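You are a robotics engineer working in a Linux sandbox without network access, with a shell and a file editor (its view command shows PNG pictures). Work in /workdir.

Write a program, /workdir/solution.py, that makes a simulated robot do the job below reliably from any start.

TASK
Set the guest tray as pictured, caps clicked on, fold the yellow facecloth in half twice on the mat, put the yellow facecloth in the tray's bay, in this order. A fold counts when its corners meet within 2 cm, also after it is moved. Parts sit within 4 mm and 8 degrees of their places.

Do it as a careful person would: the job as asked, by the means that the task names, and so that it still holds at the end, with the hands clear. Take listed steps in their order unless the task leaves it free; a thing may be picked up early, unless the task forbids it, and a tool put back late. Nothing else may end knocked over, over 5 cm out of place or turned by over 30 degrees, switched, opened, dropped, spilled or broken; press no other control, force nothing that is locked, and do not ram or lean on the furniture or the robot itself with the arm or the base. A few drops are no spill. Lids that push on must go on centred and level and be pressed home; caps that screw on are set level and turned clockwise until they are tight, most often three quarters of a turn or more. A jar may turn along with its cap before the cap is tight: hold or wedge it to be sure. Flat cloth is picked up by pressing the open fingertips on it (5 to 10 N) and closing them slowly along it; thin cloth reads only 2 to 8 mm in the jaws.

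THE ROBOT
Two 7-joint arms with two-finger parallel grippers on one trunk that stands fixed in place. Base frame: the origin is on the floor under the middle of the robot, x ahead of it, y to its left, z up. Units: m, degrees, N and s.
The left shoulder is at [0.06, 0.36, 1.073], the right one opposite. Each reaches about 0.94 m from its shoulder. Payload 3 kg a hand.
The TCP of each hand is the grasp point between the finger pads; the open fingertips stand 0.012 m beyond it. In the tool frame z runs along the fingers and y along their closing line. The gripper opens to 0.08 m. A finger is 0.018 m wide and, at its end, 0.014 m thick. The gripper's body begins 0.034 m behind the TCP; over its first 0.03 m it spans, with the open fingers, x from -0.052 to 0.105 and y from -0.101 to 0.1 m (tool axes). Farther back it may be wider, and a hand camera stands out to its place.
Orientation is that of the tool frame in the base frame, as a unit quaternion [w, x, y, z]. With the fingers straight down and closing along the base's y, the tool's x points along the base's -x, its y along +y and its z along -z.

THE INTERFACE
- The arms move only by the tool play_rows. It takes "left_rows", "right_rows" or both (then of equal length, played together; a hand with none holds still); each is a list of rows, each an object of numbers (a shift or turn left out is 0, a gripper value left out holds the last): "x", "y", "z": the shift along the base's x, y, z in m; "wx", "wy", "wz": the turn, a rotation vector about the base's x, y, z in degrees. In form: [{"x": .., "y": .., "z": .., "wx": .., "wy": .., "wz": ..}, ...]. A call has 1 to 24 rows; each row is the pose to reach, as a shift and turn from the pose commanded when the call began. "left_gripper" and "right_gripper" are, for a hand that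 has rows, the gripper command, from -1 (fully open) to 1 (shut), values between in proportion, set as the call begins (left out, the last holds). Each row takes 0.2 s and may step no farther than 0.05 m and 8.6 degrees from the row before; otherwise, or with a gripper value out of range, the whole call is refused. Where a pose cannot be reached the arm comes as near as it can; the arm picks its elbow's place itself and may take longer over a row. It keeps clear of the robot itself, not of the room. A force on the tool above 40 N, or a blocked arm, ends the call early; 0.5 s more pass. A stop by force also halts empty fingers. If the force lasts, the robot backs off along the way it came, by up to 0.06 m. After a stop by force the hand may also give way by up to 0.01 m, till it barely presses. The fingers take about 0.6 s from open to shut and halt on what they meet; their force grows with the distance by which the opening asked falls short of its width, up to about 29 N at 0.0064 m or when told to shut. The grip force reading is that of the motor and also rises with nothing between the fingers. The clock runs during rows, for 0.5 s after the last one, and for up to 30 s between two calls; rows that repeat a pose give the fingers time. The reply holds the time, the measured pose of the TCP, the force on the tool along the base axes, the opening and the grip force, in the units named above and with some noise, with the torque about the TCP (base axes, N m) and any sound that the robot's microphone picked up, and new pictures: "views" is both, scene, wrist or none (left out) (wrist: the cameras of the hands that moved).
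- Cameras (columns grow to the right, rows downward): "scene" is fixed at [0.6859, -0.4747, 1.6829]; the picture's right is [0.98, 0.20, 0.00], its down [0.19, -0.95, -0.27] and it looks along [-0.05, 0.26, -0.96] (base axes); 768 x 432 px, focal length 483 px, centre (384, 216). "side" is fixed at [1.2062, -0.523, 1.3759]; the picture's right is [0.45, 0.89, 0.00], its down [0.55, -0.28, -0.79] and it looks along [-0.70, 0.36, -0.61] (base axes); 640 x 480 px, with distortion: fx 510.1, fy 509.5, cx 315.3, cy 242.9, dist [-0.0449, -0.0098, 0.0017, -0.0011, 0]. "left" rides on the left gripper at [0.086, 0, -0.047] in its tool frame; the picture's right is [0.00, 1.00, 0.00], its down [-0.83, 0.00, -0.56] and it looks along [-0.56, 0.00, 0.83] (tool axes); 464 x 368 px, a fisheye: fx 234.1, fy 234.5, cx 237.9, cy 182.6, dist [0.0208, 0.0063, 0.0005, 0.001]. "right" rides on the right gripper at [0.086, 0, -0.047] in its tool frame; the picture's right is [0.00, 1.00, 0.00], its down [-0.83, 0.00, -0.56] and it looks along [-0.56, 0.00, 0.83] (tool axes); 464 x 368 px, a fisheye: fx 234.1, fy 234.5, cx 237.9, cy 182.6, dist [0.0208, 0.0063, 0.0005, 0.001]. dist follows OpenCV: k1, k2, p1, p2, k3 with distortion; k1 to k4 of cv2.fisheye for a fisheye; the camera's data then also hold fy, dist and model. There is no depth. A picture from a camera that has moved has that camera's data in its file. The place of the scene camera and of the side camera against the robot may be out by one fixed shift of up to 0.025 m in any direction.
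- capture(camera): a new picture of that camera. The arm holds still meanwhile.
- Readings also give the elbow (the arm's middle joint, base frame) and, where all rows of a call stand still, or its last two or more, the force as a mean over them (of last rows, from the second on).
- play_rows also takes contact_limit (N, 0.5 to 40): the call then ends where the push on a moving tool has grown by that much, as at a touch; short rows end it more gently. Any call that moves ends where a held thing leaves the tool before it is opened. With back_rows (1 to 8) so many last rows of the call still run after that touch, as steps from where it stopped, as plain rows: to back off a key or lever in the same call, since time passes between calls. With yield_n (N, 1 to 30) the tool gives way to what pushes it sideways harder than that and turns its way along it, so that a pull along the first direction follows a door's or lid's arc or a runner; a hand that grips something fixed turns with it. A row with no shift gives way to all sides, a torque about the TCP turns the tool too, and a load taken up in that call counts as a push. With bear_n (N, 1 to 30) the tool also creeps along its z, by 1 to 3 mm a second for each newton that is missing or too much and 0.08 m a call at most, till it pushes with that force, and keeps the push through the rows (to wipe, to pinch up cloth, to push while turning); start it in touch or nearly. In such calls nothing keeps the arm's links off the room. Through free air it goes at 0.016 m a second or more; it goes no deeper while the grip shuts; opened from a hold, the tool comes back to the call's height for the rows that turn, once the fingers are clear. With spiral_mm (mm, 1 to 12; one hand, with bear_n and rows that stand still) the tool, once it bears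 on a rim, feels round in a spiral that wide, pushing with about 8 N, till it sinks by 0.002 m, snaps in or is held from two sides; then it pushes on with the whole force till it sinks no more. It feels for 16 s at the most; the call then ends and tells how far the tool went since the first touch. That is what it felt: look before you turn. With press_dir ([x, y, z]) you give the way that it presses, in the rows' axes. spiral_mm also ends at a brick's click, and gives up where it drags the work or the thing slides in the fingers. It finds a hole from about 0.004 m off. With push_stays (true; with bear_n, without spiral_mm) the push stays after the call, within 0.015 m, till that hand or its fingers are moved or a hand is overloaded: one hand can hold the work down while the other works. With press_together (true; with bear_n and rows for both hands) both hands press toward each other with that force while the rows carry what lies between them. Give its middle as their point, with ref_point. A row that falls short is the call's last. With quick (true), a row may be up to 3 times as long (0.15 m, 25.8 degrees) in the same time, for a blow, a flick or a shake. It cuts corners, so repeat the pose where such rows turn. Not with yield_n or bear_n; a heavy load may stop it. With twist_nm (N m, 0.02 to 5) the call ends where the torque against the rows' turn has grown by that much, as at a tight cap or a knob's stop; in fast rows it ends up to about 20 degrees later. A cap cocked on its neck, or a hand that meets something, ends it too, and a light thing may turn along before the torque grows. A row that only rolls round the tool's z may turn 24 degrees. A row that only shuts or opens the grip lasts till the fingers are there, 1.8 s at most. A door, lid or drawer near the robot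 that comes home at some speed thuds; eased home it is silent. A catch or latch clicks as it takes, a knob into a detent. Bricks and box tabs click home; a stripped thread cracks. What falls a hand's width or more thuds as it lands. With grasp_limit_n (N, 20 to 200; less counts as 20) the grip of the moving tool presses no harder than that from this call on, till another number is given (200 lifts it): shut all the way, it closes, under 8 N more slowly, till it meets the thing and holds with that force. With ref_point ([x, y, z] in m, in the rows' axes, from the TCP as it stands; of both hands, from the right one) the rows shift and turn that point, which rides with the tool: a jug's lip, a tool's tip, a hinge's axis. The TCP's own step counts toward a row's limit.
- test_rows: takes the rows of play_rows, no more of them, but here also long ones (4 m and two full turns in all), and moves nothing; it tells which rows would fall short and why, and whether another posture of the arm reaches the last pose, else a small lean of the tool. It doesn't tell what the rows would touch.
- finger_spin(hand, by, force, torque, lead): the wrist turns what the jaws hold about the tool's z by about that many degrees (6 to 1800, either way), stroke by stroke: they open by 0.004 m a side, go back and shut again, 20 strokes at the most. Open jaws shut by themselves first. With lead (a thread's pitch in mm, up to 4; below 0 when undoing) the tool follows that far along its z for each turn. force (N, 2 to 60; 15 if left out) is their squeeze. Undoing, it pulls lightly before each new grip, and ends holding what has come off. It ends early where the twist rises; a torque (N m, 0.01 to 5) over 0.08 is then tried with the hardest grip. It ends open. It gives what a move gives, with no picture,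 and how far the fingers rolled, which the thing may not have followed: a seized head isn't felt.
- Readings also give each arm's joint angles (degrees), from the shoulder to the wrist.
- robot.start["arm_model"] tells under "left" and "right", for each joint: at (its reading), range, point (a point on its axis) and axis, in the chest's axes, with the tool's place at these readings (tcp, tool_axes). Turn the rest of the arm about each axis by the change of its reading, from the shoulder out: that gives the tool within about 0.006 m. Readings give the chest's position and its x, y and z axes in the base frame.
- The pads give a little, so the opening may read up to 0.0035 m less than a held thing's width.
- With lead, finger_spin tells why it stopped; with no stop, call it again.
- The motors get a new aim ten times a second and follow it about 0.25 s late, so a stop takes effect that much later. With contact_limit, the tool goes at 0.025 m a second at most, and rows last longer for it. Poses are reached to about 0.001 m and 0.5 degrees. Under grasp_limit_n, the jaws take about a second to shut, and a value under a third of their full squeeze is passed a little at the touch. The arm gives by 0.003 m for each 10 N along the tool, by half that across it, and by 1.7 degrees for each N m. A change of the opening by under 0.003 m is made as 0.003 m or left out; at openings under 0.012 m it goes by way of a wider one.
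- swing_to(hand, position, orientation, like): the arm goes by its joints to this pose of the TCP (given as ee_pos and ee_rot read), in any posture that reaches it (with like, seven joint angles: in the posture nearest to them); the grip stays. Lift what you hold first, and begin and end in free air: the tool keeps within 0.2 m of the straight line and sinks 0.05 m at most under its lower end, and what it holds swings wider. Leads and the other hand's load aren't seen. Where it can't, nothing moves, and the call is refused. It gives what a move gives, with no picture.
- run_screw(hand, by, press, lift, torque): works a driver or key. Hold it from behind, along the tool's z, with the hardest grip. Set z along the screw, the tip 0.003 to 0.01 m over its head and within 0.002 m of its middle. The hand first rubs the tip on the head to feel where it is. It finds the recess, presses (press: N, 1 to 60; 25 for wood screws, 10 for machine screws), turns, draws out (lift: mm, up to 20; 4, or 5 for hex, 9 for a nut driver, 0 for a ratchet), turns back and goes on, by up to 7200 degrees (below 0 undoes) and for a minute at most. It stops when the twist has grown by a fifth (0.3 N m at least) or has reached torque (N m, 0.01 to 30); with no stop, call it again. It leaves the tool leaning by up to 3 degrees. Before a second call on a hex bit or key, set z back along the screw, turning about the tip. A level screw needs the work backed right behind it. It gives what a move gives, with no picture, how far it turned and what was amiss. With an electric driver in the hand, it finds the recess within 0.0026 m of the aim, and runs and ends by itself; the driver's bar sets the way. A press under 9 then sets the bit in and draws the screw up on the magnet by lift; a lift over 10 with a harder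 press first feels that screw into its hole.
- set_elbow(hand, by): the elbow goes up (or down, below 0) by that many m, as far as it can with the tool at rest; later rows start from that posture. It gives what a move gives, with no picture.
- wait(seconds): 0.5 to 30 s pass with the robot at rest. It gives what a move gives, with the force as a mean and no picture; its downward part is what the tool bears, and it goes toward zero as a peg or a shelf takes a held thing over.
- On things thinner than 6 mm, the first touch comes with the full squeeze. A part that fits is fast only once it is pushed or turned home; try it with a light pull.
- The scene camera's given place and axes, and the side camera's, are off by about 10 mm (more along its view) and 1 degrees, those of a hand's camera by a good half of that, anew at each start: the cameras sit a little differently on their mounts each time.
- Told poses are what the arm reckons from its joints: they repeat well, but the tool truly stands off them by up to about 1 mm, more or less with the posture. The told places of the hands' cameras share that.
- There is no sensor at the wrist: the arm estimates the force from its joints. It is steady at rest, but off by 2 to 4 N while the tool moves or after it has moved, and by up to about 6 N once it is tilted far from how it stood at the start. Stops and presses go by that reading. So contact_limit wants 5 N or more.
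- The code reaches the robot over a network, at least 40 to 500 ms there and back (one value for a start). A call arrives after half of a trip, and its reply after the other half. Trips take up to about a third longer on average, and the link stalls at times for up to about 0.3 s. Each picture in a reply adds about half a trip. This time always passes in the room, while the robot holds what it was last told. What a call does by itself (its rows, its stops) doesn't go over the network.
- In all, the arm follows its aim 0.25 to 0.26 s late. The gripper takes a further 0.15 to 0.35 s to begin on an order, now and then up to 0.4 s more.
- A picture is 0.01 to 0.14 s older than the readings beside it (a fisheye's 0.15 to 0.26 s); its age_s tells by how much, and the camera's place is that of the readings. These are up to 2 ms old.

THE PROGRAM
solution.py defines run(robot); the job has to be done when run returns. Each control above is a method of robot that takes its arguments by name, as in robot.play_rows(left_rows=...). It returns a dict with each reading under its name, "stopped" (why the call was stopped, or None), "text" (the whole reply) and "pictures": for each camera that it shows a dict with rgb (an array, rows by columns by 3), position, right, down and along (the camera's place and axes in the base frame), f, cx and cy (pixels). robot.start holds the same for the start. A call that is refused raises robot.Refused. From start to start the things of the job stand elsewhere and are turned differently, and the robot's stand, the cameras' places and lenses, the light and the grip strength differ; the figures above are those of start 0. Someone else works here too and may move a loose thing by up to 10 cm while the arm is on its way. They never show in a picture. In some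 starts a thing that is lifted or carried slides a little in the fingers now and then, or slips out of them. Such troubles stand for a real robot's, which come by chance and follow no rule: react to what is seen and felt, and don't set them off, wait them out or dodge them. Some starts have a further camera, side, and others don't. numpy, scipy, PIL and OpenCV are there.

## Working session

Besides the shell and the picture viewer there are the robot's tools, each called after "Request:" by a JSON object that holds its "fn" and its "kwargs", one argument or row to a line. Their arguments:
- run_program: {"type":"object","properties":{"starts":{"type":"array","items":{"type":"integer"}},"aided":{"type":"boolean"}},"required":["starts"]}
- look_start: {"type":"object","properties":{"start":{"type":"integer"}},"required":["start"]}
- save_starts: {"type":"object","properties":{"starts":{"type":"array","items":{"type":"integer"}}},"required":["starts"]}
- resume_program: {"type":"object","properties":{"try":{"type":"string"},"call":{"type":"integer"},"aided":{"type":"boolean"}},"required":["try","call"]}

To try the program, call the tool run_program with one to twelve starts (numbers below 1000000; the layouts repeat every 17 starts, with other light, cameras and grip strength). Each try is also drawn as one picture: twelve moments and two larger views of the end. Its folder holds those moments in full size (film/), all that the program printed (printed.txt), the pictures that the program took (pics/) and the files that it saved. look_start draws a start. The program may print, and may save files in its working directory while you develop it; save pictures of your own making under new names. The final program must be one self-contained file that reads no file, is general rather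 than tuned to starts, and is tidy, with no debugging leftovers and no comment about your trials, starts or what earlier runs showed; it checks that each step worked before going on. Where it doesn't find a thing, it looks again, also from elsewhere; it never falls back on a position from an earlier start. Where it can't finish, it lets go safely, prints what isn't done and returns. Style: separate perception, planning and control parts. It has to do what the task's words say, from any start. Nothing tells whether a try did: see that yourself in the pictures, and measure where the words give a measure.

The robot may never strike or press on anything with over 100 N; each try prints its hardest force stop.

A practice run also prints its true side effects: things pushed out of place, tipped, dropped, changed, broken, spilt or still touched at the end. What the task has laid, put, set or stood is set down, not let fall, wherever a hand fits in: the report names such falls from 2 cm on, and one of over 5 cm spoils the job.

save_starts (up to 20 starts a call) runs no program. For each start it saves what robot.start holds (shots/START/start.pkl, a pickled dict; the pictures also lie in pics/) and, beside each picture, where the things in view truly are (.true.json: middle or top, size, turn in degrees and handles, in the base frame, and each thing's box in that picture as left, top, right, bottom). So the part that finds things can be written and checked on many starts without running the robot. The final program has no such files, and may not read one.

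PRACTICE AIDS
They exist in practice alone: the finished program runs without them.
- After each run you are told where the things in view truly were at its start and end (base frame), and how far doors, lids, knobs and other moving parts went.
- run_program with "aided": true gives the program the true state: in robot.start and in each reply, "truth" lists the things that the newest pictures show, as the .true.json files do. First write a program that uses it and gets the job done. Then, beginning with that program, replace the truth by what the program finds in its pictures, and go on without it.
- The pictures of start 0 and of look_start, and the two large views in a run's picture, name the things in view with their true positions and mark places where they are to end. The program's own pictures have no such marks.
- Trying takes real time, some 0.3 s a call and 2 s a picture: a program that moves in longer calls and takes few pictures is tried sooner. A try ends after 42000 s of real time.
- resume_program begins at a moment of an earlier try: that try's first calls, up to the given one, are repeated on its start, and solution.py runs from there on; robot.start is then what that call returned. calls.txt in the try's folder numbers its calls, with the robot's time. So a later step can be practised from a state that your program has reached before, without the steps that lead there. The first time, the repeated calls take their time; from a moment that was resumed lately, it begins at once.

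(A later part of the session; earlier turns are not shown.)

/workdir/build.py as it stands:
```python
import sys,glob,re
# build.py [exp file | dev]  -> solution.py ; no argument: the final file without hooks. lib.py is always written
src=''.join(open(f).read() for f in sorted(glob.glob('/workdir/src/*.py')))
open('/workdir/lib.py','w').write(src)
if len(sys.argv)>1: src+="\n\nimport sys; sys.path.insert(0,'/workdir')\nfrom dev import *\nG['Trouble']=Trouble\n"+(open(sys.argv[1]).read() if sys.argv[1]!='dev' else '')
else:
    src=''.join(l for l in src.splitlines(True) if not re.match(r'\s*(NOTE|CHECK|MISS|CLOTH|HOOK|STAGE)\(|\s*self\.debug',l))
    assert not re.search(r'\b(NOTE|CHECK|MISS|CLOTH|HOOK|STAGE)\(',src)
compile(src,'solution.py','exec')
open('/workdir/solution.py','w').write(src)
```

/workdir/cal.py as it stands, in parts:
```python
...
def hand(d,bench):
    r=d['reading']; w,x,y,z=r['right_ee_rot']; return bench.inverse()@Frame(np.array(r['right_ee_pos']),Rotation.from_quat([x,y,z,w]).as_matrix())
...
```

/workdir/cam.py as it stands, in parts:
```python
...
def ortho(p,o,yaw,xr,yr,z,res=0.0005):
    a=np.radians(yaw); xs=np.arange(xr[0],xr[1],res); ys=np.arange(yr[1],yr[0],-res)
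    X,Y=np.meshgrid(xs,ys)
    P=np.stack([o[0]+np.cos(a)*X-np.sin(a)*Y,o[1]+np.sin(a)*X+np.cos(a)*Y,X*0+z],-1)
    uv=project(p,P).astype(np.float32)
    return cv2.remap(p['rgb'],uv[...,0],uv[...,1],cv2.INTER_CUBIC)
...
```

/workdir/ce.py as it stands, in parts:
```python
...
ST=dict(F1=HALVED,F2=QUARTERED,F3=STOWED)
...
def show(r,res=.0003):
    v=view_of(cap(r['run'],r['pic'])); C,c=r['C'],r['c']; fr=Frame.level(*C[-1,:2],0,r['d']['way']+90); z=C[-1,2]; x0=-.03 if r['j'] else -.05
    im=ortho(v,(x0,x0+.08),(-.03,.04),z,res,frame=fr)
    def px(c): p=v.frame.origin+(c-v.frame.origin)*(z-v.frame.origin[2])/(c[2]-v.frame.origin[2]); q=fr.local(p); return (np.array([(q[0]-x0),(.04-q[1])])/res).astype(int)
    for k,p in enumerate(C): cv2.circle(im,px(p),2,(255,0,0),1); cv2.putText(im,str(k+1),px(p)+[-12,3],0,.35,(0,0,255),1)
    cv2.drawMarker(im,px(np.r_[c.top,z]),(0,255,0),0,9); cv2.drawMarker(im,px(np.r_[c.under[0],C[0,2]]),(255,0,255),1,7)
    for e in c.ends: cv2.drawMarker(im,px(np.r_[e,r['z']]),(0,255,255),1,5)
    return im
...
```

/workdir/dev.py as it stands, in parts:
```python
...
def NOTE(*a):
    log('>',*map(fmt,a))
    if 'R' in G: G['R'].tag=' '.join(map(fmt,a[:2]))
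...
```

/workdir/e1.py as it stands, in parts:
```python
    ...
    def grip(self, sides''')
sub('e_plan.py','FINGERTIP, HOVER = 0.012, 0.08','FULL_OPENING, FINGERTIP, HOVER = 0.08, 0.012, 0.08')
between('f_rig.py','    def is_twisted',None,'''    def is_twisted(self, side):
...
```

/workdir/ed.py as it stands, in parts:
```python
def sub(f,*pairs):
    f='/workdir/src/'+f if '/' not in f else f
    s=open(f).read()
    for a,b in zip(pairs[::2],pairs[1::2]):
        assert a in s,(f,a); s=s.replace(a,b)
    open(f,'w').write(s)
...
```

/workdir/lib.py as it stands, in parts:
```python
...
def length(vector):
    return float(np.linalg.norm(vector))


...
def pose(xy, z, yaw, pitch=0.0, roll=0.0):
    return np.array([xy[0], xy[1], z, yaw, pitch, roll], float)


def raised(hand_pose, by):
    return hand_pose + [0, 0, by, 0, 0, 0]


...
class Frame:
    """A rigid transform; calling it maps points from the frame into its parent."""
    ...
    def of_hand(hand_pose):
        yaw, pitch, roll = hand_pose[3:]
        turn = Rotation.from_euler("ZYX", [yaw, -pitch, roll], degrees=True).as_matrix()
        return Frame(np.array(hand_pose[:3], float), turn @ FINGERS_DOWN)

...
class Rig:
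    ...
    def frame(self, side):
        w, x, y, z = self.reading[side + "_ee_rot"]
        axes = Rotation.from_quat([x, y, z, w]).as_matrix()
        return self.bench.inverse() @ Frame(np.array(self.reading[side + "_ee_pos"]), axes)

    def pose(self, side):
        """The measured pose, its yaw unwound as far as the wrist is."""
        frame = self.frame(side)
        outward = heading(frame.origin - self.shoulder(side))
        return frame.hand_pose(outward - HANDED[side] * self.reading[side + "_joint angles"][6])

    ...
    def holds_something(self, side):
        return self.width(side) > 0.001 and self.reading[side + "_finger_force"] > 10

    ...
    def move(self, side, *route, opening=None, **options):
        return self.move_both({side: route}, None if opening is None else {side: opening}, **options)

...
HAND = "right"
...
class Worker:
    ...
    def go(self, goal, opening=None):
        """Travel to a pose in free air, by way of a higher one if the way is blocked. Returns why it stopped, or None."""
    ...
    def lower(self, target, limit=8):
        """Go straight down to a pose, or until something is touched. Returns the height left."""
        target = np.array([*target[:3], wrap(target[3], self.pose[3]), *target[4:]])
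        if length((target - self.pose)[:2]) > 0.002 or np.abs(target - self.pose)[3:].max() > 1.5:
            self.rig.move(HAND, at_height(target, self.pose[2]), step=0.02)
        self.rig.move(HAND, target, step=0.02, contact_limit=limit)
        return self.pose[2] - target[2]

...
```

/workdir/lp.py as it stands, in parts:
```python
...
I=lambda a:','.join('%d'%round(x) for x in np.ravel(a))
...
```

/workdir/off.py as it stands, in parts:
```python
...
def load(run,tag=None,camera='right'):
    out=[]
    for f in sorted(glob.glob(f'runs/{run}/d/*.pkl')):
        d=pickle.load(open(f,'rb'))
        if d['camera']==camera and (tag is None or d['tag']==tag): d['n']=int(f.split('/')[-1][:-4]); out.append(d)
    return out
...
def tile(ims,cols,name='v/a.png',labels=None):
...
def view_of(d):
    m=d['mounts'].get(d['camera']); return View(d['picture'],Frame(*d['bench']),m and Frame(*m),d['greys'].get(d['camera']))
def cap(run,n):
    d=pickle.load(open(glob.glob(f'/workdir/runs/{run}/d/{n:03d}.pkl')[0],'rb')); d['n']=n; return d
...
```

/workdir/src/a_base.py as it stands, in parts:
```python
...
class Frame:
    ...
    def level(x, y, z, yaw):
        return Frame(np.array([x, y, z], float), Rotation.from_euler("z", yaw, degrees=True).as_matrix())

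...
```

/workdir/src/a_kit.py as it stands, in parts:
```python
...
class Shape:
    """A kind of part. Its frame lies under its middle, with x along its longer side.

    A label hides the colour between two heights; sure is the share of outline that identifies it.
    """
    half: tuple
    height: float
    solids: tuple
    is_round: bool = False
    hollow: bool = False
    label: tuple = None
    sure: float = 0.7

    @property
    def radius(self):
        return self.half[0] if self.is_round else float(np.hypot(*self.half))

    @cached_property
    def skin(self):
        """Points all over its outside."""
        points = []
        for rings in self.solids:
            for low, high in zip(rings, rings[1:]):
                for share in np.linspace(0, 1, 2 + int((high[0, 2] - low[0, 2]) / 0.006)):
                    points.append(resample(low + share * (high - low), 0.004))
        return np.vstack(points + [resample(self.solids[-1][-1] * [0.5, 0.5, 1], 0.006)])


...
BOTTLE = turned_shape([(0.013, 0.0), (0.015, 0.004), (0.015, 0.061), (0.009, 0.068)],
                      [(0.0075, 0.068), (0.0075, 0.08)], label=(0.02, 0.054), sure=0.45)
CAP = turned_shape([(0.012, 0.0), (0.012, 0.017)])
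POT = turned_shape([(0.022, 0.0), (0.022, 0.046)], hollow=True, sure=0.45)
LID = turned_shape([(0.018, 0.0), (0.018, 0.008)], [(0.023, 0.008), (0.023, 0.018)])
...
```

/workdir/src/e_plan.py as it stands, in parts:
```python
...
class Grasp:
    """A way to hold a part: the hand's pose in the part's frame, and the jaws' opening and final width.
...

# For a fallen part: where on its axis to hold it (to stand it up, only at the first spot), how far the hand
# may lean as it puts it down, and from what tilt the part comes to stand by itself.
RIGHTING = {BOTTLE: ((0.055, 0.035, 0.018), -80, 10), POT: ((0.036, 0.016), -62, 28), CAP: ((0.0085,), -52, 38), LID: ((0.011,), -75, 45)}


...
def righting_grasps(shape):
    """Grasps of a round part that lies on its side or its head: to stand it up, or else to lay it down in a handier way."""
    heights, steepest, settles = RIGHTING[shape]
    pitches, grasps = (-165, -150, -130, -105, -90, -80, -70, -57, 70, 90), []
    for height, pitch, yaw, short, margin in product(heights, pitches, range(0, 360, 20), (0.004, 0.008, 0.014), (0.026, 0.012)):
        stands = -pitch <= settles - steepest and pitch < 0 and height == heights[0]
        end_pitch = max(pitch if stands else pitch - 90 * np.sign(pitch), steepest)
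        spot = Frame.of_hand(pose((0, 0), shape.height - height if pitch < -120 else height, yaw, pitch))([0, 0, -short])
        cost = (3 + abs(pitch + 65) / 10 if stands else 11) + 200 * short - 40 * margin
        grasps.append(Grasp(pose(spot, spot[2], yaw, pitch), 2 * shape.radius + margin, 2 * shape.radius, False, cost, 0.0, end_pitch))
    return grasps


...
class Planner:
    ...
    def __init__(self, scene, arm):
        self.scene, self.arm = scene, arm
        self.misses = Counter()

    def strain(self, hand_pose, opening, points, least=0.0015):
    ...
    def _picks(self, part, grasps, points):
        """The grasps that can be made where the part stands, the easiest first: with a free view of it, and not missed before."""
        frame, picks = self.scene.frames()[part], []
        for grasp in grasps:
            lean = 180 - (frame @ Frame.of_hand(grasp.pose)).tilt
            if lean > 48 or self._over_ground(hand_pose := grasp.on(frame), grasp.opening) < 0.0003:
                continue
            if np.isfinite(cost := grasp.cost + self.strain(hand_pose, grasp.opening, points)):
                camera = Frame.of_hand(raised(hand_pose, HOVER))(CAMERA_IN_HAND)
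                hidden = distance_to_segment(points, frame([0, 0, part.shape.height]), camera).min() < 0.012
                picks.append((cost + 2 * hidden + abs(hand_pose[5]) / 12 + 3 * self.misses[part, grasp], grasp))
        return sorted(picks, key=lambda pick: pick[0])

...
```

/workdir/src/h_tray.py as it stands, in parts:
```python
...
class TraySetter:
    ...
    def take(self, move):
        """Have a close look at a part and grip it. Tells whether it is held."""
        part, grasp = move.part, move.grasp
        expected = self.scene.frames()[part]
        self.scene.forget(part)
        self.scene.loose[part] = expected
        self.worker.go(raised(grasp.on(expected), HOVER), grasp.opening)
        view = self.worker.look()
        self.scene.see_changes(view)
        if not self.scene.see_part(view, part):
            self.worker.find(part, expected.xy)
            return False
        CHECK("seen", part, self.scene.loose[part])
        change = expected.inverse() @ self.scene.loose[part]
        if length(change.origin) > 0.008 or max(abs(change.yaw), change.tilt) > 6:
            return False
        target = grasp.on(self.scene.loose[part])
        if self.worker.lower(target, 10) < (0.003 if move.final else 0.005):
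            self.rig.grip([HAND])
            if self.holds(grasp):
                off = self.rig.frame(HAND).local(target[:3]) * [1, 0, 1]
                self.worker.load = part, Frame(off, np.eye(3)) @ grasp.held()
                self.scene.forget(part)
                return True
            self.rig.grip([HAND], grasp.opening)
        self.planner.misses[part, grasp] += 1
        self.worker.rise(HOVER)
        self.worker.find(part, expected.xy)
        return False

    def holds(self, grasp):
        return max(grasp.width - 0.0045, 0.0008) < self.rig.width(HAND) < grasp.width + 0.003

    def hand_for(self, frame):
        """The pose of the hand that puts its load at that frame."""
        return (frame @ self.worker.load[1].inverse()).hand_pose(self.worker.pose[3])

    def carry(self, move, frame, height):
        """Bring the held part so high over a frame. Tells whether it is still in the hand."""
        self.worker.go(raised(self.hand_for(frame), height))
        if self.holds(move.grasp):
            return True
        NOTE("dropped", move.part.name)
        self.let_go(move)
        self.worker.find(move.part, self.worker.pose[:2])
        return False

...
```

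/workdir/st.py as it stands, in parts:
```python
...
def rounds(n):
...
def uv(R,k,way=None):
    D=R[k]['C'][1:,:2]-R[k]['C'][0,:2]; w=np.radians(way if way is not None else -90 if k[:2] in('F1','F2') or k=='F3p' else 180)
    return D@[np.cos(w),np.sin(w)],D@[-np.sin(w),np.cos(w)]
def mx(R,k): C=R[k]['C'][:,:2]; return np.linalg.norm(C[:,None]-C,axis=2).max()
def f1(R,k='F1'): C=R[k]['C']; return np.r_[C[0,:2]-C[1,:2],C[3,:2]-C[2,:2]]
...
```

View /workdir/v/a.png

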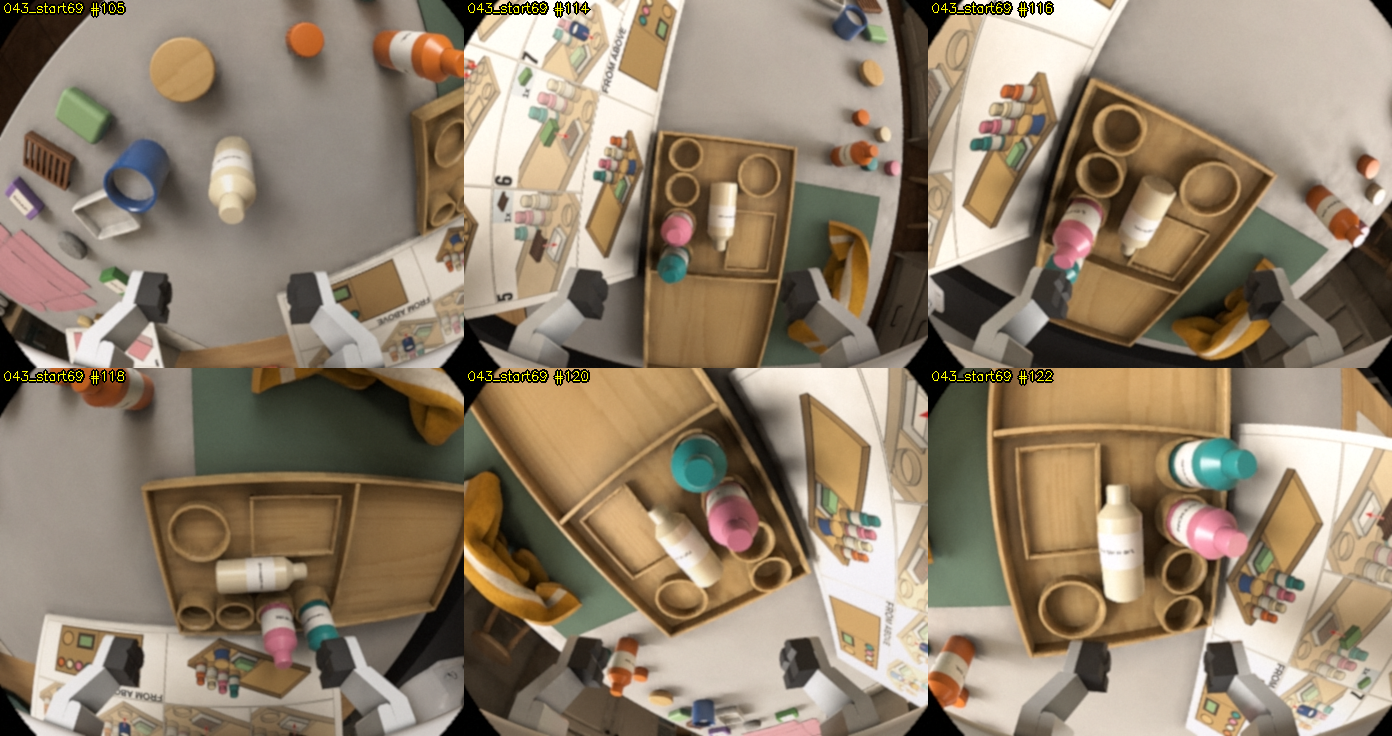

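```bash
cd /workdir && python - <<'E'
from ed import *
sub('e_plan.py',
'''# For a fallen part: where on its axis to hold it (to stand it up, only at the first spot), how far the hand
# may lean as it puts it down, and from what tilt the part comes to stand by itself.
RIGHTING = {BOTTLE: ((0.055, 0.035, 0.018), -80, 10), POT: ((0.036, 0.016), -62, 28), CAP: ((0.0085,), -52, 38), LID: ((0.011,), -75, 45)}
''','''# For a fallen part: where on its axis to hold it (to stand it up, not below the first spot), how far the hand
# may lean as it puts it down, and from what tilt the part comes to stand by itself.
RIGHTING = {BOTTLE: ((0.055, 0.078, 0.035, 0.018), -80, 10), POT: ((0.036, 0.016), -62, 28),
            CAP: ((0.0085,), -52, 38), LID: ((0.011,), -75, 45)}
''',
'''pitch < 0 and height == heights[0]''','''pitch < 0 and height >= heights[0]''',
'''        cost = (3 + abs(pitch + 65) / 10 if stands else 11) + 200 * short - 40 * margin
        grasps.append(Grasp(pose(spot, spot[2], yaw, pitch), 2 * shape.radius + margin, 2 * shape.radius, False, cost, 0.0, end_pitch))
''','''        cost = (3 + abs(pitch + 65) / 10 if stands else 11) + 200 * short - 40 * margin + 4 * (height > heights[0])
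        grasps.append(Grasp(pose(spot, spot[2], yaw, pitch), width + margin, width, False, cost, 0.0, end_pitch))
''',
'''        spot = Frame.of_hand(pose((0, 0), shape.height - height if pitch < -120 else height, yaw, pitch))([0, 0, -short])
''','''        level = shape.height - min(height, heights[0]) if pitch < -120 else height
        spot, width = Frame.of_hand(pose((0, 0), level, yaw, pitch))([0, 0, -short]), shape.width_at(level)
''',
'''        self.misses = Counter()
''','''        self.misses = defaultdict(list)
''',
'''        """The grasps that can be made where the part stands, the easiest first: with a free view of it, and not missed before."""
''','''        """The grasps that can be made where the part stands, the easiest first: with a free view of it, and not missed there before."""
''',
'''            lean = 180 - (frame @ Frame.of_hand(grasp.pose)).tilt
            if lean > 48 or self''','''            lean = 180 - (frame @ Frame.of_hand(grasp.pose)).tilt
            misses = sum(length(xy - frame.xy) < 0.01 for xy in self.misses.get(grasp, ()))
            if misses > 1 or lean > 48 or self''',
'''3 * self.misses[part, grasp], grasp))''','''3 * misses, grasp))''')
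sub('a_kit.py','''    @cached_property
    def skin(self):''','''    def width_at(self, height):
        """The width of the round solid that begins nearest below that height."""
        return 2 * max(ring[:, 0].max() for ring in [rings for rings in self.solids if rings[0][0, 2] <= height][-1])

    @cached_property
    def skin(self):''')
sub('h_tray.py','''        self.planner.misses[part, grasp] += 1
''','''        self.planner.misses[grasp].append(expected.xy)
''',
'''        """Bring the held part so high over a frame. Tells whether it is still in the hand."""
        self.worker.go(raised(self.hand_for(frame), height))
        if self.holds(move.grasp):
            return True
        NOTE("dropped", move.part.name)
''','''        """Bring the held part so high over a frame. Tells whether it is still held; one that is sliding out is set down there."""
        self.worker.go(raised(self.hand_for(frame), height))
        if self.holds(move.grasp):
            return True
        NOTE("dropped", move.part.name)
        if self.rig.holds_something(HAND):
            self.worker.lower(self.hand_for(frame), 7)
''')
E
grep -n "Counter" src/*.py; (time ./py ce.py 43 new) 2>&1 | tail -8
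```

```text
src/a_base.py:8:from collections import Counter
F1 0 97 top(.1mm) med -33,18 mad 21,11 out5 9,0 | bottom med -19,-15 mad 32,19 out5 13,3 | gap med 47 mad 24 out5 8
F1 1 97 top(.1mm) med -25,-1 mad 25,17 out5 2,1 | bottom med 48,-17 mad 43,21 out5 24,15 | gap med -18 mad 37 out5 31
F2 1 62 top(.1mm) med -4,-12 mad 17,13 out5 3,2 | bottom med -25,-9 mad 38,34 out5 11,13 | gap med 6 mad 22 out5 6
F3 1 54 top(.1mm) med -14,-8 mad 13,17 out5 0,1 | bottom med -9,-34 mad 27,54 out5 4,21 | gap med 11 mad 19 out5 4

real	0m46.726s
user	1m14.599s
sys	0m6.977s
```

```bash
cd /workdir && sed -i 's/from collections import Counter/from collections import defaultdict/' src/a_base.py && python build.py dev && cat > a20.py <<'E'
from ce import *
rows=pickle.load(open('/tmp/ce.pkl','rb'))
S=sorted([r for r in rows if r['k']=='F3'],key=lambda r:r['c'].gap*1000-r['mx'])
S=S[:5]+S[-5:]
ims=[show(r) for r in S]
for r in S[:5]:
    v=view_of(cap(r['run'],r['d']['pics'][1])); ims.append(ortho(v,(-.095,.095),(-.085,.095),.028,.19/266,frame=Frame.level(.27,.08,0,270)))
tile(ims,5,labels=['%s %d g%.0f/%.0f e%s'%(r['run'][9:],r['pic'],r['c'].gap*1000,r['mx'],I(r['e'])) for r in S+S[:5]])
E
./py a20.py
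```

```text
(no output)
```

View /workdir/v/a.png

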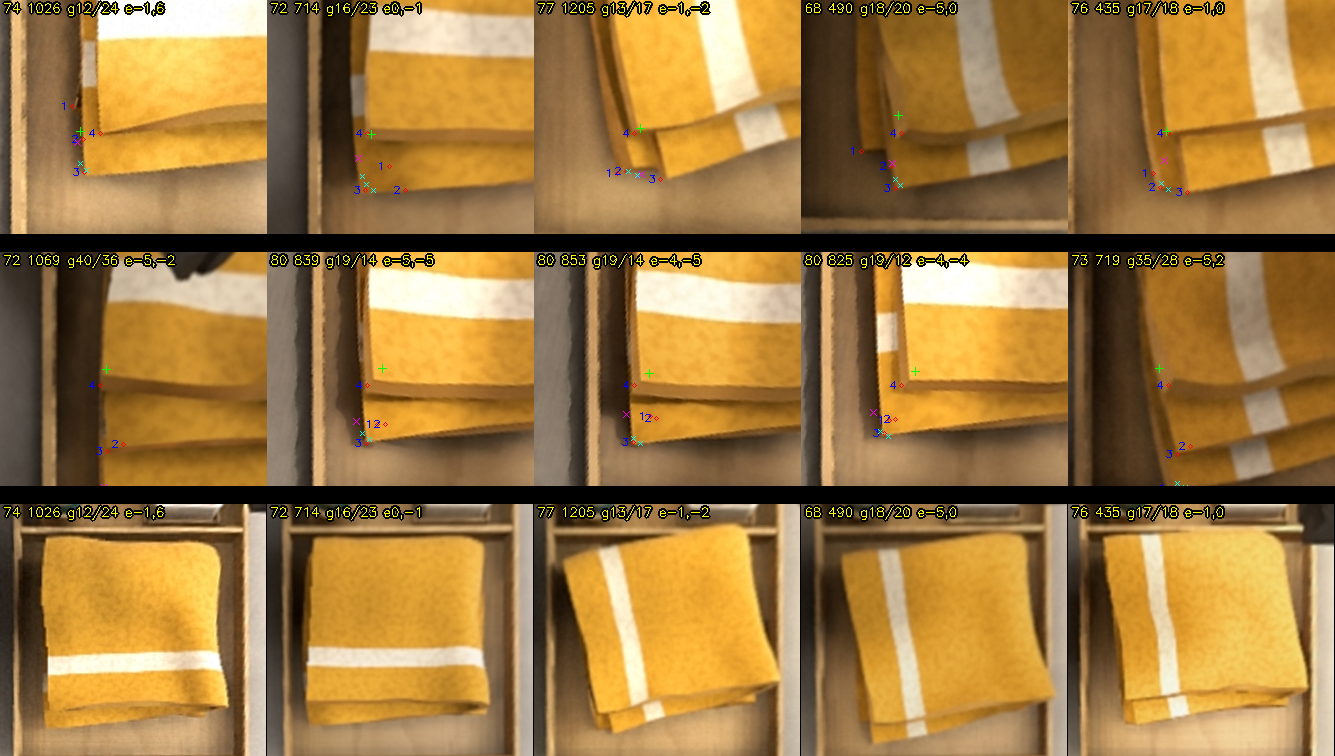

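```bash
cd /workdir && cat st.py exp/study.py a17.py a18.py | cut -c1-260
```

```text
"st.py RUN: table of the cloth study"
import sys,glob,json,numpy as np
def rounds(n):
    out=[]
    for r in sorted(glob.glob(f'/workdir/runs/{n:03d}_start*')):
        for l in open(r+'/log.txt'):
            if l.startswith('> P '):
                d=json.loads(l[4:]); d['C']=np.array(d['C'])
                if d['k']=='par':
                    C=d['C']; c=C.mean(0); q=lambda sx,sy:int(np.argmax((C-c)[:,:2]@[sx,sy]))
                    out.append(dict(run=r.split('/')[-1],order=[q(-1,-1),q(1,-1),q(1,1),q(-1,1)]))
                d['C']=d['C'][out[-1]['order']]; out[-1][d['k']]=d
    return out
def uv(R,k,way=None):
    D=R[k]['C'][1:,:2]-R[k]['C'][0,:2]; w=np.radians(way if way is not None else -90 if k[:2] in('F1','F2') or k=='F3p' else 180)
    return D@[np.cos(w),np.sin(w)],D@[-np.sin(w),np.cos(w)]
def mx(R,k): C=R[k]['C'][:,:2]; return np.linalg.norm(C[:,None]-C,axis=2).max()
def f1(R,k='F1'): C=R[k]['C']; return np.r_[C[0,:2]-C[1,:2],C[3,:2]-C[2,:2]]
I=lambda a:','.join('%d'%round(x) for x in a)
if __name__=='__main__':
    for R in rounds(int(sys.argv[1])):
        p=R['par']; s=R['run'][9:]+' '+' '.join('%s%g'%(k[:2],round(v*(1000 if abs(v)<.2 else 100 if v<1 else 1))) for k,v in p.items() if k not in'knC')
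        if 'F1' in R: s+=' |1 '+I(f1(R))+'X'*(not R['F1']['ok'])
        if 'F2p' in R: s+=' w%.0f'%(1000*R['F2p']['w'][0])
        for k in('F2','F3','F4'):
            if k=='F3' and 'F3p' in R: s+=' w%.0f'%(1000*R['F3p']['w'][0])
            if k in R: s+=' |%s '%k[1]+('%s/%s'%(I(uv(R,k)[0]),I(uv(R,k)[1])))*(k!='F4')+'=%d'%mx(R,k)+'X'*(not R[k]['ok'])
        print(s)
import json,dataclasses,traceback
def corners(): return G['rig'].bench.local(G['R'].truth['yellow facecloth']['own_corners'])
def rec(k,**kw): log('> P',json.dumps(dict(k=k,n=G['R'].n,C=np.round(corners()*1000,1).tolist(),**kw)))
def do_fold(self,sight,fold,k):
    plan=self.planner.folding(sight,fold)
    if plan is None or not self.can(*plan): NOTE('no fold plan',plan is None); return None
    poses,arc=plan; rec(k+'a',pose=poses['right'].round(4).tolist(),end=arc[-1]['right'].round(4).tolist())
    ok=self.pinch(poses,fold.nip); rec(k+'p',w=[self.rig.width(s) for s in poses],z=self.worker.pose[2])
    ok=ok and self.holds(poses) and not self.follow(arc,step=.02,hold=1); rec(k+'c',w=[self.rig.width(s) for s in poses])
    self.release(poses,fold.way if ok else None)
    return see(self,fold,fold.way,sight.edges(fold.way)[1].mean(0),MAT_TOP,k)
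def see(self,fold,way,edge,ground,k):
    surface=ground+fold.layers*CLOTH_THICKNESS; z=(ground+2*surface)/3
    NOTE('back',k[1]); behind=self.look(edge-.12*direction(way),.27,way+180,z); nb=G['R'].n
    NOTE('folded',k[1]); sight=self.look(edge+.02*direction(way),.27,way+180,z); nf=G['R'].n
    ok=bool(sight.is_folded(fold,way)); fl=[]
    if ok: fl=[[f.top,f.whole] for f in [sight.flap(way,way+t,behind) for t in fold.sides]+[sight.flap(way-90,way,sight)]*(fold.layers==4)]
    no=None
    if ok and fold.layers==4:
        c=sight.edges(way)[1][1]; NOTE('oblique',k[1])
        self.worker.go(pose(c-.005*direction(way)+.022*direction(way+90),surface+.045,way+180),FULL_OPENING); self.worker.look(); no=G['R'].n
    rec(k,ok=ok,fl=np.round(np.array(fl)*1000).tolist(),pics=[nb,nf,no],way=way,ground=ground)
    return sight if ok else None
def one_round(self,rng):
    global TOW_LAG
    op=rng.choice([.044,.054]); P=dict(skew=rng.uniform(.006,.016),tilt=int(rng.choice([9,13])),op=op,share=rng.uniform(.45,.75),lag=rng.choice([.03,.06,.09,.12]))
    TOW_LAG=P['lag']; NOTE('round'); sight=self.spread(); rec('par',**P)
    F1=dataclasses.replace(FIRST_FOLD,skew=P['skew'])
    F2=dataclasses.replace(SECOND_FOLD,hands=(('right',P['share']),),nip=Nip(2,op,op/2-.010,12,P['tilt']*.044/op,op/2),lead=.04+(op-.044))
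    sight=do_fold(self,sight,F1,'F1')
    sight=sight and do_fold(self,sight,F2,'F2')
    if not sight: return
    plan=self.planner.stowing(sight)
    if plan is None or not self.can(*plan): NOTE('no stow plan',plan is None); return
    poses,st=plan
    ok=self.pinch(poses,FOUR_LAYERS); rec('F3p',w=[self.rig.width('right')])
    ok=ok and self.holds(poses) and not self.follow(st[:6],step=.015); rec('F3b',w=[self.rig.width('right')])
    ok=ok and not self.follow(st[6:],step=.015); rec('F3c',w=[self.rig.width('right')])
    self.release(poses); tray=self.scene.tray; way=tray.yaw+180; edge=tray([-.06,.01,0])[:2]
    if see(self,F2,way,edge,TRAY_FLOOR,'F3'):
        C=corners(); C=C[np.argsort(C[:,2])][:,:2]; shift=C[:2].mean(0)-C[2:].mean(0)
        if .006<length(shift)<.04:
            self.slide(C[3]+[.036,-.036]-shift/2,shift,TRAY_FLOOR+.024); rec('S',shift=(shift*1000).round(1).tolist())
            see(self,F2,way,edge,TRAY_FLOOR,'F4')
def study(self):
    rng=np.random.default_rng(int(abs(self.rig.bench.origin[0])*1e7)); t0=time.time()
    for _ in range(7):
        if time.time()-t0>75*60: break
        try: one_round(self,rng)
        except Trouble: raise
        except Exception: log('> M CRASH',traceback.format_exc()[-900:]); return
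Folder.fold_and_stow=study
from lp import *
import re,pickle,glob,sys
def fit(nm,X,y):
    X=np.column_stack([X,np.ones(len(y))]); w=np.ones(len(y))
    for _ in range(20): c=np.linalg.lstsq(X*w[:,None],y*w,rcond=None)[0]; e=y-X@c; w=1/np.sqrt(np.maximum(abs(e)/2,1))
    print('  ',nm,c.round(2),'mad %.1f sd %.1f; before mad %.1f sd %.1f'%(1.48*np.median(abs(e)),e.std(),1.48*np.median(abs(y-np.median(y))),y.std())); return e
X=[];Y=[];N=[]
for R in rounds(int(sys.argv[1])):
    B=[d for d in R['ev'] if d['k']=='B']; F=[d for d in R['ev'] if d['k']=='F2']
    if not F or mx(F[0])>60: continue
    o,A=pickle.load(open('runs/%s/d/%03d.pkl'%(R['run'],F[0]['pics'][0]),'rb'))['bench']
    txt=open('runs/'+R['run']+'/log.txt').read(); seg=txt[txt.index(' #%d '%(B[1]['n']+1)):txt.index(' #%d '%F[0]['n'])]
    pos=lambda s:((np.array(eval(re.search(r' r (\[.*?\])',s)[1]))-o)@A*1000)[:2]
    P=pos(seg[seg.index('bear_n'):]); w=re.search(r"pinched \('right', ([\d.]+)",seg); after=seg[w.end():]; Q=pos(after); C=B[1]['C'][:,:2]
    u=(C[0]-C[3])/np.linalg.norm(C[0]-C[3]); M=np.array([u,[-u[1],u[0]]]); p=M@(P-C[3]); q=M@(Q-C[0]); D=(F[0]['C'][:,:2]-F[0]['C'][0,:2])@M.T
    X.append([*p,*q,float(w[1])*1000,float(re.findall(r' w([\d.]+)',after)[0]),*(M@(C[2]-C[3]))]); Y.append([*D[3],*(D[2]-D[3])]); N.append(R['run'][9:])
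X=np.array(X);Y=np.array(Y); print(X.mean(0).round(1),X.std(0).round(1))
e=fit('u4~pu,qu,w,w2',X[:,[0,2,4,5]],Y[:,0]); e=fit('u4~pu+qu',X[:,0]+X[:,2],Y[:,0]); print(*['%s:%d(%d,%d)'%(n,x,w[4],w[5]) for n,x,w in zip(N,e,X) if abs(x)>9])
fit('v4~pv,qv',X[:,[1,3]],Y[:,1]); fit('v4~dv,du',np.c_[X[:,3]-X[:,1],X[:,0]+X[:,2]],Y[:,1]); fit('u3-u4~vl,pu,w',X[:,[6,0,4]],Y[:,2]);fit('v3-v4~ul',X[:,[7]],Y[:,3])
print('median resid',np.median(Y[:,0]-X[:,0]-X[:,2]),np.median(Y[:,1]-X[:,3]+X[:,1]))
exec(open('a17.py').read().split('X=[];Y')[0])
X=[];Y=[]
for R in rounds(int(sys.argv[1])):
    B=[d for d in R['ev'] if d['k']=='B']; F=[d for d in R['ev'] if d['k']=='F1']
    if not F or mx(F[0])>60: continue
    C=B[0]['C'][:,:2]; h=lambda v:np.degrees(np.arctan2(v[1],v[0]))
    g=h(C[3]-C[0])-90; e=h(C[2]-C[1])-90; s=h(C[1]+C[2]-C[0]-C[3]); n=np.linalg.norm
    X.append([g,e-g,s-g,n(C[1]-C[0])-250,n(C[2]-C[3])-250,n(C[3]-C[0])-250,n(C[2]-C[1])-250]); Y.append(f1(F[0]))
X=np.array(X);Y=np.array(Y); print(len(X),X.mean(0).round(1),X.std(0).round(1))
for k,nm in enumerate(('ur','vr','ul','vl')): fit(nm,X,Y[:,k])
```

```bash
cd /workdir && cat > rg.py <<'E'
import numpy as np
def fit(nm,X,y):
    X=np.column_stack([X,np.ones(len(y))]); w=np.ones(len(y))
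    for _ in range(20): c=np.linalg.lstsq(X*w[:,None],y*w,rcond=None)[0]; e=y-X@c; w=1/np.sqrt(np.maximum(abs(e)/2,1))
    mad=1.48*np.median(abs(e)); se=mad*np.sqrt(np.diag(np.linalg.pinv(X.T@X)))
    print('  ',nm,*['%.2f(%.2f)'%p for p in zip(c,se)],'| n%d med %.1f mad %.1f sd %.1f; before %.1f %.1f'%(len(y),np.median(y),mad,e.std(),1.48*np.median(abs(y-np.median(y))),y.std())); return e
E
cat > a21.py <<'E'
import st,lp,numpy as np
from rg import fit
X=[];Y=[]
for R in st.rounds(41):
    if 'F2' in R and st.mx(R,'F2')<45:
        p=R['par']; f=st.f1(R); u=st.uv(R,'F2')[0]; u3=st.uv(R,'F3')[0] if 'F3' in R and st.mx(R,'F3')<50 else np.full(3,np.nan)
        X.append([f[1],f[3],p['tilt'],p['op']*1000,p['share']*10,u[2],p['lag']*100,u3[2]]); Y.append([u[0],u[1]-u[0],u[1]-u[2],u3[0],u3[1]-u3[0],u3[1]-u3[2]])
X=np.array(X);Y=np.array(Y); print('vr vl tilt op share u4 | lag u4bay')
for k,n in enumerate(('u2','u3-u2','u3-u4')):
    fit(n,X[:,:6],Y[:,k]); ok=~np.isnan(Y[:,3]); fit(n+' bay change',X[ok][:,5:],(Y[:,3+k]-Y[:,k])[ok])
X=[];Y=[]
for n in(42,43):
  for R in lp.rounds(n):
    F={k:[d for d in R['ev'] if d['k']==k] for k in('F1','F2','F3')}
    if F['F2'] and lp.mx(F['F2'][0])<45:
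        f=lp.f1(F['F1'][-1]); u,v=lp.uv(F['F2'][0]); ul,vl=lp.uv(F['F2'][-1]); u3,v3=lp.uv(F['F3'][0]) if F['F3'] and lp.mx(F['F3'][0])<50 else np.full((2,3),np.nan)
        X.append([*f,n-42]); Y.append([u,v,ul,vl,u3,v3])
X=np.array(X);Y=np.array(Y); print('42/43: vr vl run u4')
D=lambda u:np.c_[u[:,0],u[:,1]-u[:,0],u[:,1]-u[:,2]]; ok=~np.isnan(Y[:,4,0])
for k,n in enumerate(('u2','u3-u2','u3-u4')):
    fit(n,np.c_[X[:,[1,3,4]],Y[:,0,2]],D(Y[:,0])[:,k]); fit(n+' bay~same,u4,u4bay',np.c_[D(Y[:,2])[:,k],Y[:,2,2],Y[:,4,2]][ok],D(Y[:,4])[ok,k])
m=X[:,4]==1
for k in range(3): fit('v%d~ur,ul'%(k+2),X[m][:,[0,2]],Y[m,1,k]); fit('   bay',Y[m&ok,3,k],Y[m&ok,5,k])
fit('u4',X[m][:,:0],Y[m,0,2]); fit('u4 bay',Y[m&ok,2,2],Y[m&ok,4,2])
E
python a21.py
```

```text
vr vl tilt op share u4 | lag u4bay
   u2 0.85(0.06) 0.12(0.05) 0.11(0.10) -0.02(0.04) 0.14(0.25) 0.06(0.02) -1.51(3.15) | n53 med 11.0 mad 1.4 sd 2.2; before 5.6 4.7
   u2 bay change -0.70(0.07) -0.17(0.16) 0.81(0.05) 0.02(1.24) | n51 med -5.7 mad 3.8 sd 5.1; before 7.4 11.4
   u3-u2 -1.21(0.27) -0.47(0.23) 0.29(0.49) 0.21(0.20) -2.21(1.20) 0.80(0.09) 18.27(15.33) | n53 med 0.7 mad 6.6 sd 7.6; before 7.7 12.4
   u3-u2 bay change -0.06(0.05) 0.22(0.12) -0.02(0.04) 0.02(0.90) | n51 med 1.4 mad 2.8 sd 3.5; before 3.1 3.6
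   u3-u4 -0.21(0.21) -0.40(0.18) 0.19(0.38) 0.11(0.16) -1.85(0.94) -0.17(0.07) 21.13(12.03) | n53 med 8.0 mad 5.2 sd 6.2; before 8.6 7.0
   u3-u4 bay change 0.06(0.08) 0.12(0.16) -0.06(0.05) 0.77(1.29) | n51 med 2.1 mad 4.0 sd 4.4; before 3.1 4.5
42/43: vr vl run u4
   u2 0.77(0.04) 0.11(0.04) -0.33(0.22) 0.04(0.01) 0.34(0.37) | n100 med 6.3 mad 1.0 sd 1.2; before 3.0 2.9
   u2 bay~same,u4,u4bay 0.74(0.14) -0.33(0.15) 0.64(0.04) 1.41(1.22) | n65 med 2.2 mad 3.3 sd 3.7; before 4.3 7.9
   u3-u2 -0.91(0.16) -0.75(0.14) 0.50(0.91) 0.92(0.04) 20.19(1.49) | n100 med 4.0 mad 3.9 sd 4.2; before 5.9 11.3
   u3-u2 bay~same,u4,u4bay 0.86(0.05) -0.05(0.09) 0.19(0.03) 2.85(0.41) | n65 med 4.0 mad 2.0 sd 2.3; before 3.0 5.2
   u3-u4 -0.16(0.15) -0.54(0.13) -0.09(0.85) -0.05(0.04) 19.92(1.39) | n100 med 12.7 mad 3.6 sd 3.8; before 4.3 4.4
   u3-u4 bay~same,u4,u4bay 0.78(0.10) 0.34(0.14) -0.12(0.04) 4.11(1.18) | n65 med 14.1 mad 3.0 sd 3.2; before 3.1 4.6
   v2~ur,ul -1.06(0.08) 0.10(0.05) -2.78(0.62) | n42 med 2.0 mad 1.6 sd 1.9; before 3.0 3.9
      bay 0.81(0.10) 3.32(0.42) | n33 med 4.8 mad 2.3 sd 2.0; before 3.4 3.8
   v3~ur,ul -0.69(0.15) -0.45(0.09) 4.71(1.20) | n42 med 1.3 mad 3.1 sd 4.2; before 3.4 5.3
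      bay 0.71(0.08) 3.54(0.45) | n33 med 3.9 mad 2.6 sd 3.2; before 5.6 5.0
   v4~ur,ul -1.02(0.15) 0.80(0.09) -3.65(1.19) | n42 med 7.5 mad 3.0 sd 3.2; before 5.6 6.0
      bay 0.68(0.13) -3.20(0.81) | n33 med 0.0 mad 3.2 sd 3.7; before 5.5 4.8
   u4 1.83(0.69) | n42 med 2.0 mad 4.4 sd 7.1; before 4.4 7.1
   u4 bay 0.15(0.26) -7.13(0.95) | n33 med -7.0 mad 5.0 sd 8.4; before 5.4 8.4
```

```bash
cd /workdir && ./py ce.py 42,43 | tail -4 && cat > a22.py <<'E'
from ce import *
from rg import fit
rows=pickle.load(open('/tmp/ce.pkl','rb'))
for k in('F2','F3'):
    S=[r for r in rows if r['k']==k]; g=np.array([r['c'].gap*1000 for r in S]); t=np.array([r['mx'] for r in S])
    print(k,len(S),*['<%g: %d bad %d'%(T,(g<T).sum(),((g<T)&(t>20)).sum()) for T in(15,16,17,18,19,20)])
    for r in S:
        if r['c'].gap*1000-r['mx']<-3 and r['mx']>18:
            c=r['c']; print('  ',r['run'],r['pic'],'%.0f/%.0f'%(c.gap*1000,r['mx']),'true',*[I((p-r['C'][3,:2])@c.axes.T*1000) for p in r['C'][:3,:2]],'z',I(r['C'][:,2]*1000),'e',I(r['e']),'est bottom',I((c.under[0]-c.top)@c.axes.T*1000),'size',I(r['dbg']*1000))
for k,j in(('F1',0),('F1',1),('F2',1),('F3',1)):
  for run in('042','043'):
    S=[r for r in rows if r['k']==k and r['j']==j and r['run'][:3]==run]; print(k,j,run)
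    size=np.array([r['dbg'] for r in S])*1000; out=np.array([((r['c'].ends-r['c'].top)@r['c'].axes.T).max(0) for r in S])*1000; B=np.array([(r['C'][0,:2]-r['C'][-1,:2])@r['c'].axes.T for r in S])*1000
    for a in(0,1): fit('uv'[a],np.c_[ST[k].meetings[j if k=='F1' else 0].size[a]*1000-size[:,a],out[:,a]],B[:,a])
E
./py a22.py
```

```text
F1 0 196 top(.1mm) med -31,17 mad 23,14 out5 15,2 | bottom med -16,-11 mad 31,19 out5 27,4 | gap med 46 mad 29 out5 20
F1 1 196 top(.1mm) med -21,1 mad 24,20 out5 8,3 | bottom med 26,-15 mad 46,18 out5 62,24 | gap med -16 mad 30 out5 42
F2 1 192 top(.1mm) med -1,-9 mad 15,17 out5 11,2 | bottom med -17,-15 mad 44,42 out5 37,49 | gap med 2 mad 24 out5 24
F3 1 118 top(.1mm) med -11,-8 mad 13,15 out5 0,1 | bottom med -6,-43 mad 31,50 out5 13,42 | gap med 10 mad 20 out5 16
F2 192 <15: 34 bad 2 <16: 54 bad 6 <17: 69 bad 7 <18: 96 bad 10 <19: 109 bad 14 <20: 121 bad 17
   042_start52 720 15/19 true 14,4 19,2 16,5 z 6,12,22,24 e 1,0 est bottom 9,5 size 116,122
   042_start52 1340 17/23 true 11,-10 18,-14 18,-1 z 6,12,16,26 e 2,0 est bottom 5,-8 size 119,136
   042_start52 1355 15/21 true -1,7 13,-9 16,2 z 7,11,16,26 e 1,0 est bottom 4,-2 size 120,128
   042_start52 1370 14/19 true 0,6 12,-9 15,0 z 6,11,17,25 e 2,-1 est bottom 1,-1 size 122,127
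   042_start56 885 18/23 true 16,-8 22,-7 16,4 z 6,15,18,23 e -2,-1 est bottom 12,-5 size 114,134
   042_start56 1332 23/31 true -11,11 13,-8 4,3 z 10,6,16,23 e 0,0 est bottom -4,-1 size 126,123
   042_start56 1493 35/39 true 25,-15 35,-18 5,3 z 6,17,6,15 e 4,-3 est bottom 13,-17 size 113,142
   042_start56 1506 32/35 true 0,6 20,-15 -4,11 z 6,15,8,22 e -1,1 est bottom 3,5 size 121,127
   042_start56 1920 15/28 true -1,4 -16,-2 12,-1 z 6,12,7,24 e 1,-1 est bottom 1,-1 size 122,127
   042_start56 1935 16/28 true 0,3 -15,-3 13,-2 z 6,12,6,23 e 2,-2 est bottom 1,-6 size 122,127
   042_start57 696 15/33 true 2,1 -17,-3 15,-2 z 6,12,6,19 e 15,-1 est bottom -14,-5 size 133,126
   042_start57 710 16/33 true -1,4 -18,-2 15,-1 z 6,12,5,19 e 2,0 est bottom 3,-6 size 121,129
   042_start57 1143 23/29 true -22,3 -13,-5 7,6 z 6,9,3,15 e 0,2 est bottom -16,0 size 135,128
   042_start58 440 21/25 true 20,-7 24,-8 8,2 z 6,18,20,28 e 10,1 est bottom 5,-6 size 119,135
   042_start58 797 22/28 true 16,-8 22,-16 18,-7 z 13,12,29,27 e 0,1 est bottom 13,-7 size 113,135
   042_start59 772 14/21 true -1,9 16,-3 13,2 z 14,10,17,29 e 1,-1 est bottom -1,3 size 124,125
   042_start59 789 14/20 true 2,7 18,-6 14,2 z 13,9,16,27 e 0,-2 est bottom 1,2 size 122,124
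   042_start59 1158 12/22 true 12,3 15,-9 16,-15 z 13,12,23,24 e -1,0 est bottom 9,-2 size 116,132
   043_start70 520 31/36 true -21,-1 -19,-2 15,1 z 6,11,3,20 e 1,-1 est bottom -18,-2 size 136,126
   043_start74 682 31/35 true -31,16 -21,14 5,15 z 6,10,4,18 e 4,3 est bottom -30,10 size 145,114
   043_start77 608 19/25 true -16,11 -6,11 9,10 z 6,10,7,24 e 0,0 est bottom -7,9 size 128,118
   043_start83 587 17/27 true -11,13 -3,9 16,10 z 8,10,14,29 e 0,-1 est bottom -1,8 size 124,117
   043_start83 997 26/30 true -9,13 -2,14 21,15 z 6,11,12,27 e 1,-3 est bottom -7,15 size 128,110
   043_start83 1012 22/27 true -3,-2 1,3 19,14 z 6,10,12,24 e 1,-2 est bottom -1,14 size 124,116
F3 118 <15: 32 bad 8 <16: 37 bad 9 <17: 47 bad 10 <18: 57 bad 10 <19: 72 bad 11 <20: 76 bad 11
   042_start52 1135 15/25 true -11,9 -25,2 -7,-4 z 19,19,23,29 e -1,-1 est bottom 1,-2 size 122,132
   042_start52 1147 15/20 true 11,3 -9,-1 7,-5 z 18,19,21,31 e -1,-1 est bottom 15,-3 size 111,133
   042_start52 1159 6/22 true 2,6 -16,1 4,-6 z 18,19,20,30 e 0,-1 est bottom 4,-2 size 116,132
   042_start54 1207 10/21 true -4,9 -20,-3 0,-8 z 11,17,17,27 e 2,1 est bottom -4,-7 size 126,136
   042_start54 1226 6/21 true 6,3 -13,-7 6,-11 z 11,17,20,26 e 0,-2 est bottom 6,1 size 118,130
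   042_start57 1210 16/21 true -6,2 -8,-11 11,-2 z 11,16,12,24 e 0,3 est bottom -1,-4 size 124,134
   042_start59 1025 22/25 true -1,9 13,-4 20,-4 z 15,14,21,28 e 0,-1 est bottom 1,-3 size 122,132
   042_start60 652 11/22 true 2,11 5,-5 11,-8 z 11,20,24,30 e -1,-1 est bottom 0,4 size 123,128
   042_start60 666 8/21 true 6,4 9,-12 14,-15 z 11,19,25,29 e -1,-2 est bottom 3,0 size 121,131
   043_start72 714 16/23 true 6,-12 15,-17 15,-3 z 11,15,13,33 e 0,-1 est bottom 3,1 size 121,128
   043_start74 1026 12/24 true -13,7 -1,4 11,3 z 11,14,17,26 e -1,6 est bottom 0,-1 size 123,131
F1 0 042
   u -0.09(0.12) 0.80(0.09) 0.92(0.52) | n99 med 4.3 mad 2.9 sd 4.1; before 4.7 7.4
   v 0.92(0.08) -0.32(0.10) -0.23(0.61) | n99 med -7.1 mad 2.4 sd 2.1; before 3.1 3.6
F1 0 043
   u 0.02(0.14) 0.35(0.12) 2.62(0.55) | n97 med 3.9 mad 3.1 sd 4.0; before 3.4 4.3
   v 0.93(0.06) -0.65(0.12) 0.30(0.63) | n97 med -8.9 mad 1.5 sd 1.9; before 3.3 2.9
F1 1 042
   u 0.77(0.18) 0.42(0.18) -5.09(0.97) | n99 med -4.1 mad 6.3 sd 5.5; before 5.2 8.3
   v -0.11(0.09) 0.67(0.07) 6.65(0.87) | n99 med 11.3 mad 2.2 sd 2.1; before 3.7 3.6
F1 1 043
   u 1.50(0.09) -1.87(0.13) -0.60(0.77) | n97 med -12.1 mad 2.7 sd 4.0; before 4.8 5.9
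   v -0.24(0.10) 0.44(0.06) 11.29(1.02) | n97 med 13.0 mad 1.9 sd 2.2; before 2.8 2.9
F2 1 042
   u 1.26(0.09) -0.06(0.10) 1.91(1.43) | n130 med 2.7 mad 4.0 sd 4.8; before 5.1 8.4
   v 1.08(0.08) -0.07(0.11) -1.12(0.43) | n130 med 4.1 mad 4.3 sd 4.5; before 5.5 7.3
F2 1 043
   u 1.60(0.18) -0.51(0.21) 8.76(3.00) | n62 med -0.6 mad 4.4 sd 4.9; before 4.7 7.2
   v 0.15(0.19) 0.65(0.15) 0.26(1.14) | n62 med 6.0 mad 3.7 sd 4.5; before 5.8 5.8
F3 1 042
   u 1.20(0.14) 0.14(0.11) -2.04(1.45) | n64 med 4.6 mad 4.8 sd 5.0; before 5.6 9.2
   v -0.11(0.07) 0.70(0.08) 2.93(0.33) | n64 med 4.3 mad 2.3 sd 3.1; before 2.9 4.0
F3 1 043
   u 0.94(0.11) 0.32(0.11) -3.91(1.62) | n54 med 5.7 mad 2.7 sd 3.5; before 4.8 7.4
   v -0.51(0.18) 0.96(0.18) -0.18(0.68) | n54 med 2.2 mad 4.3 sd 4.4; before 6.1 5.4
```

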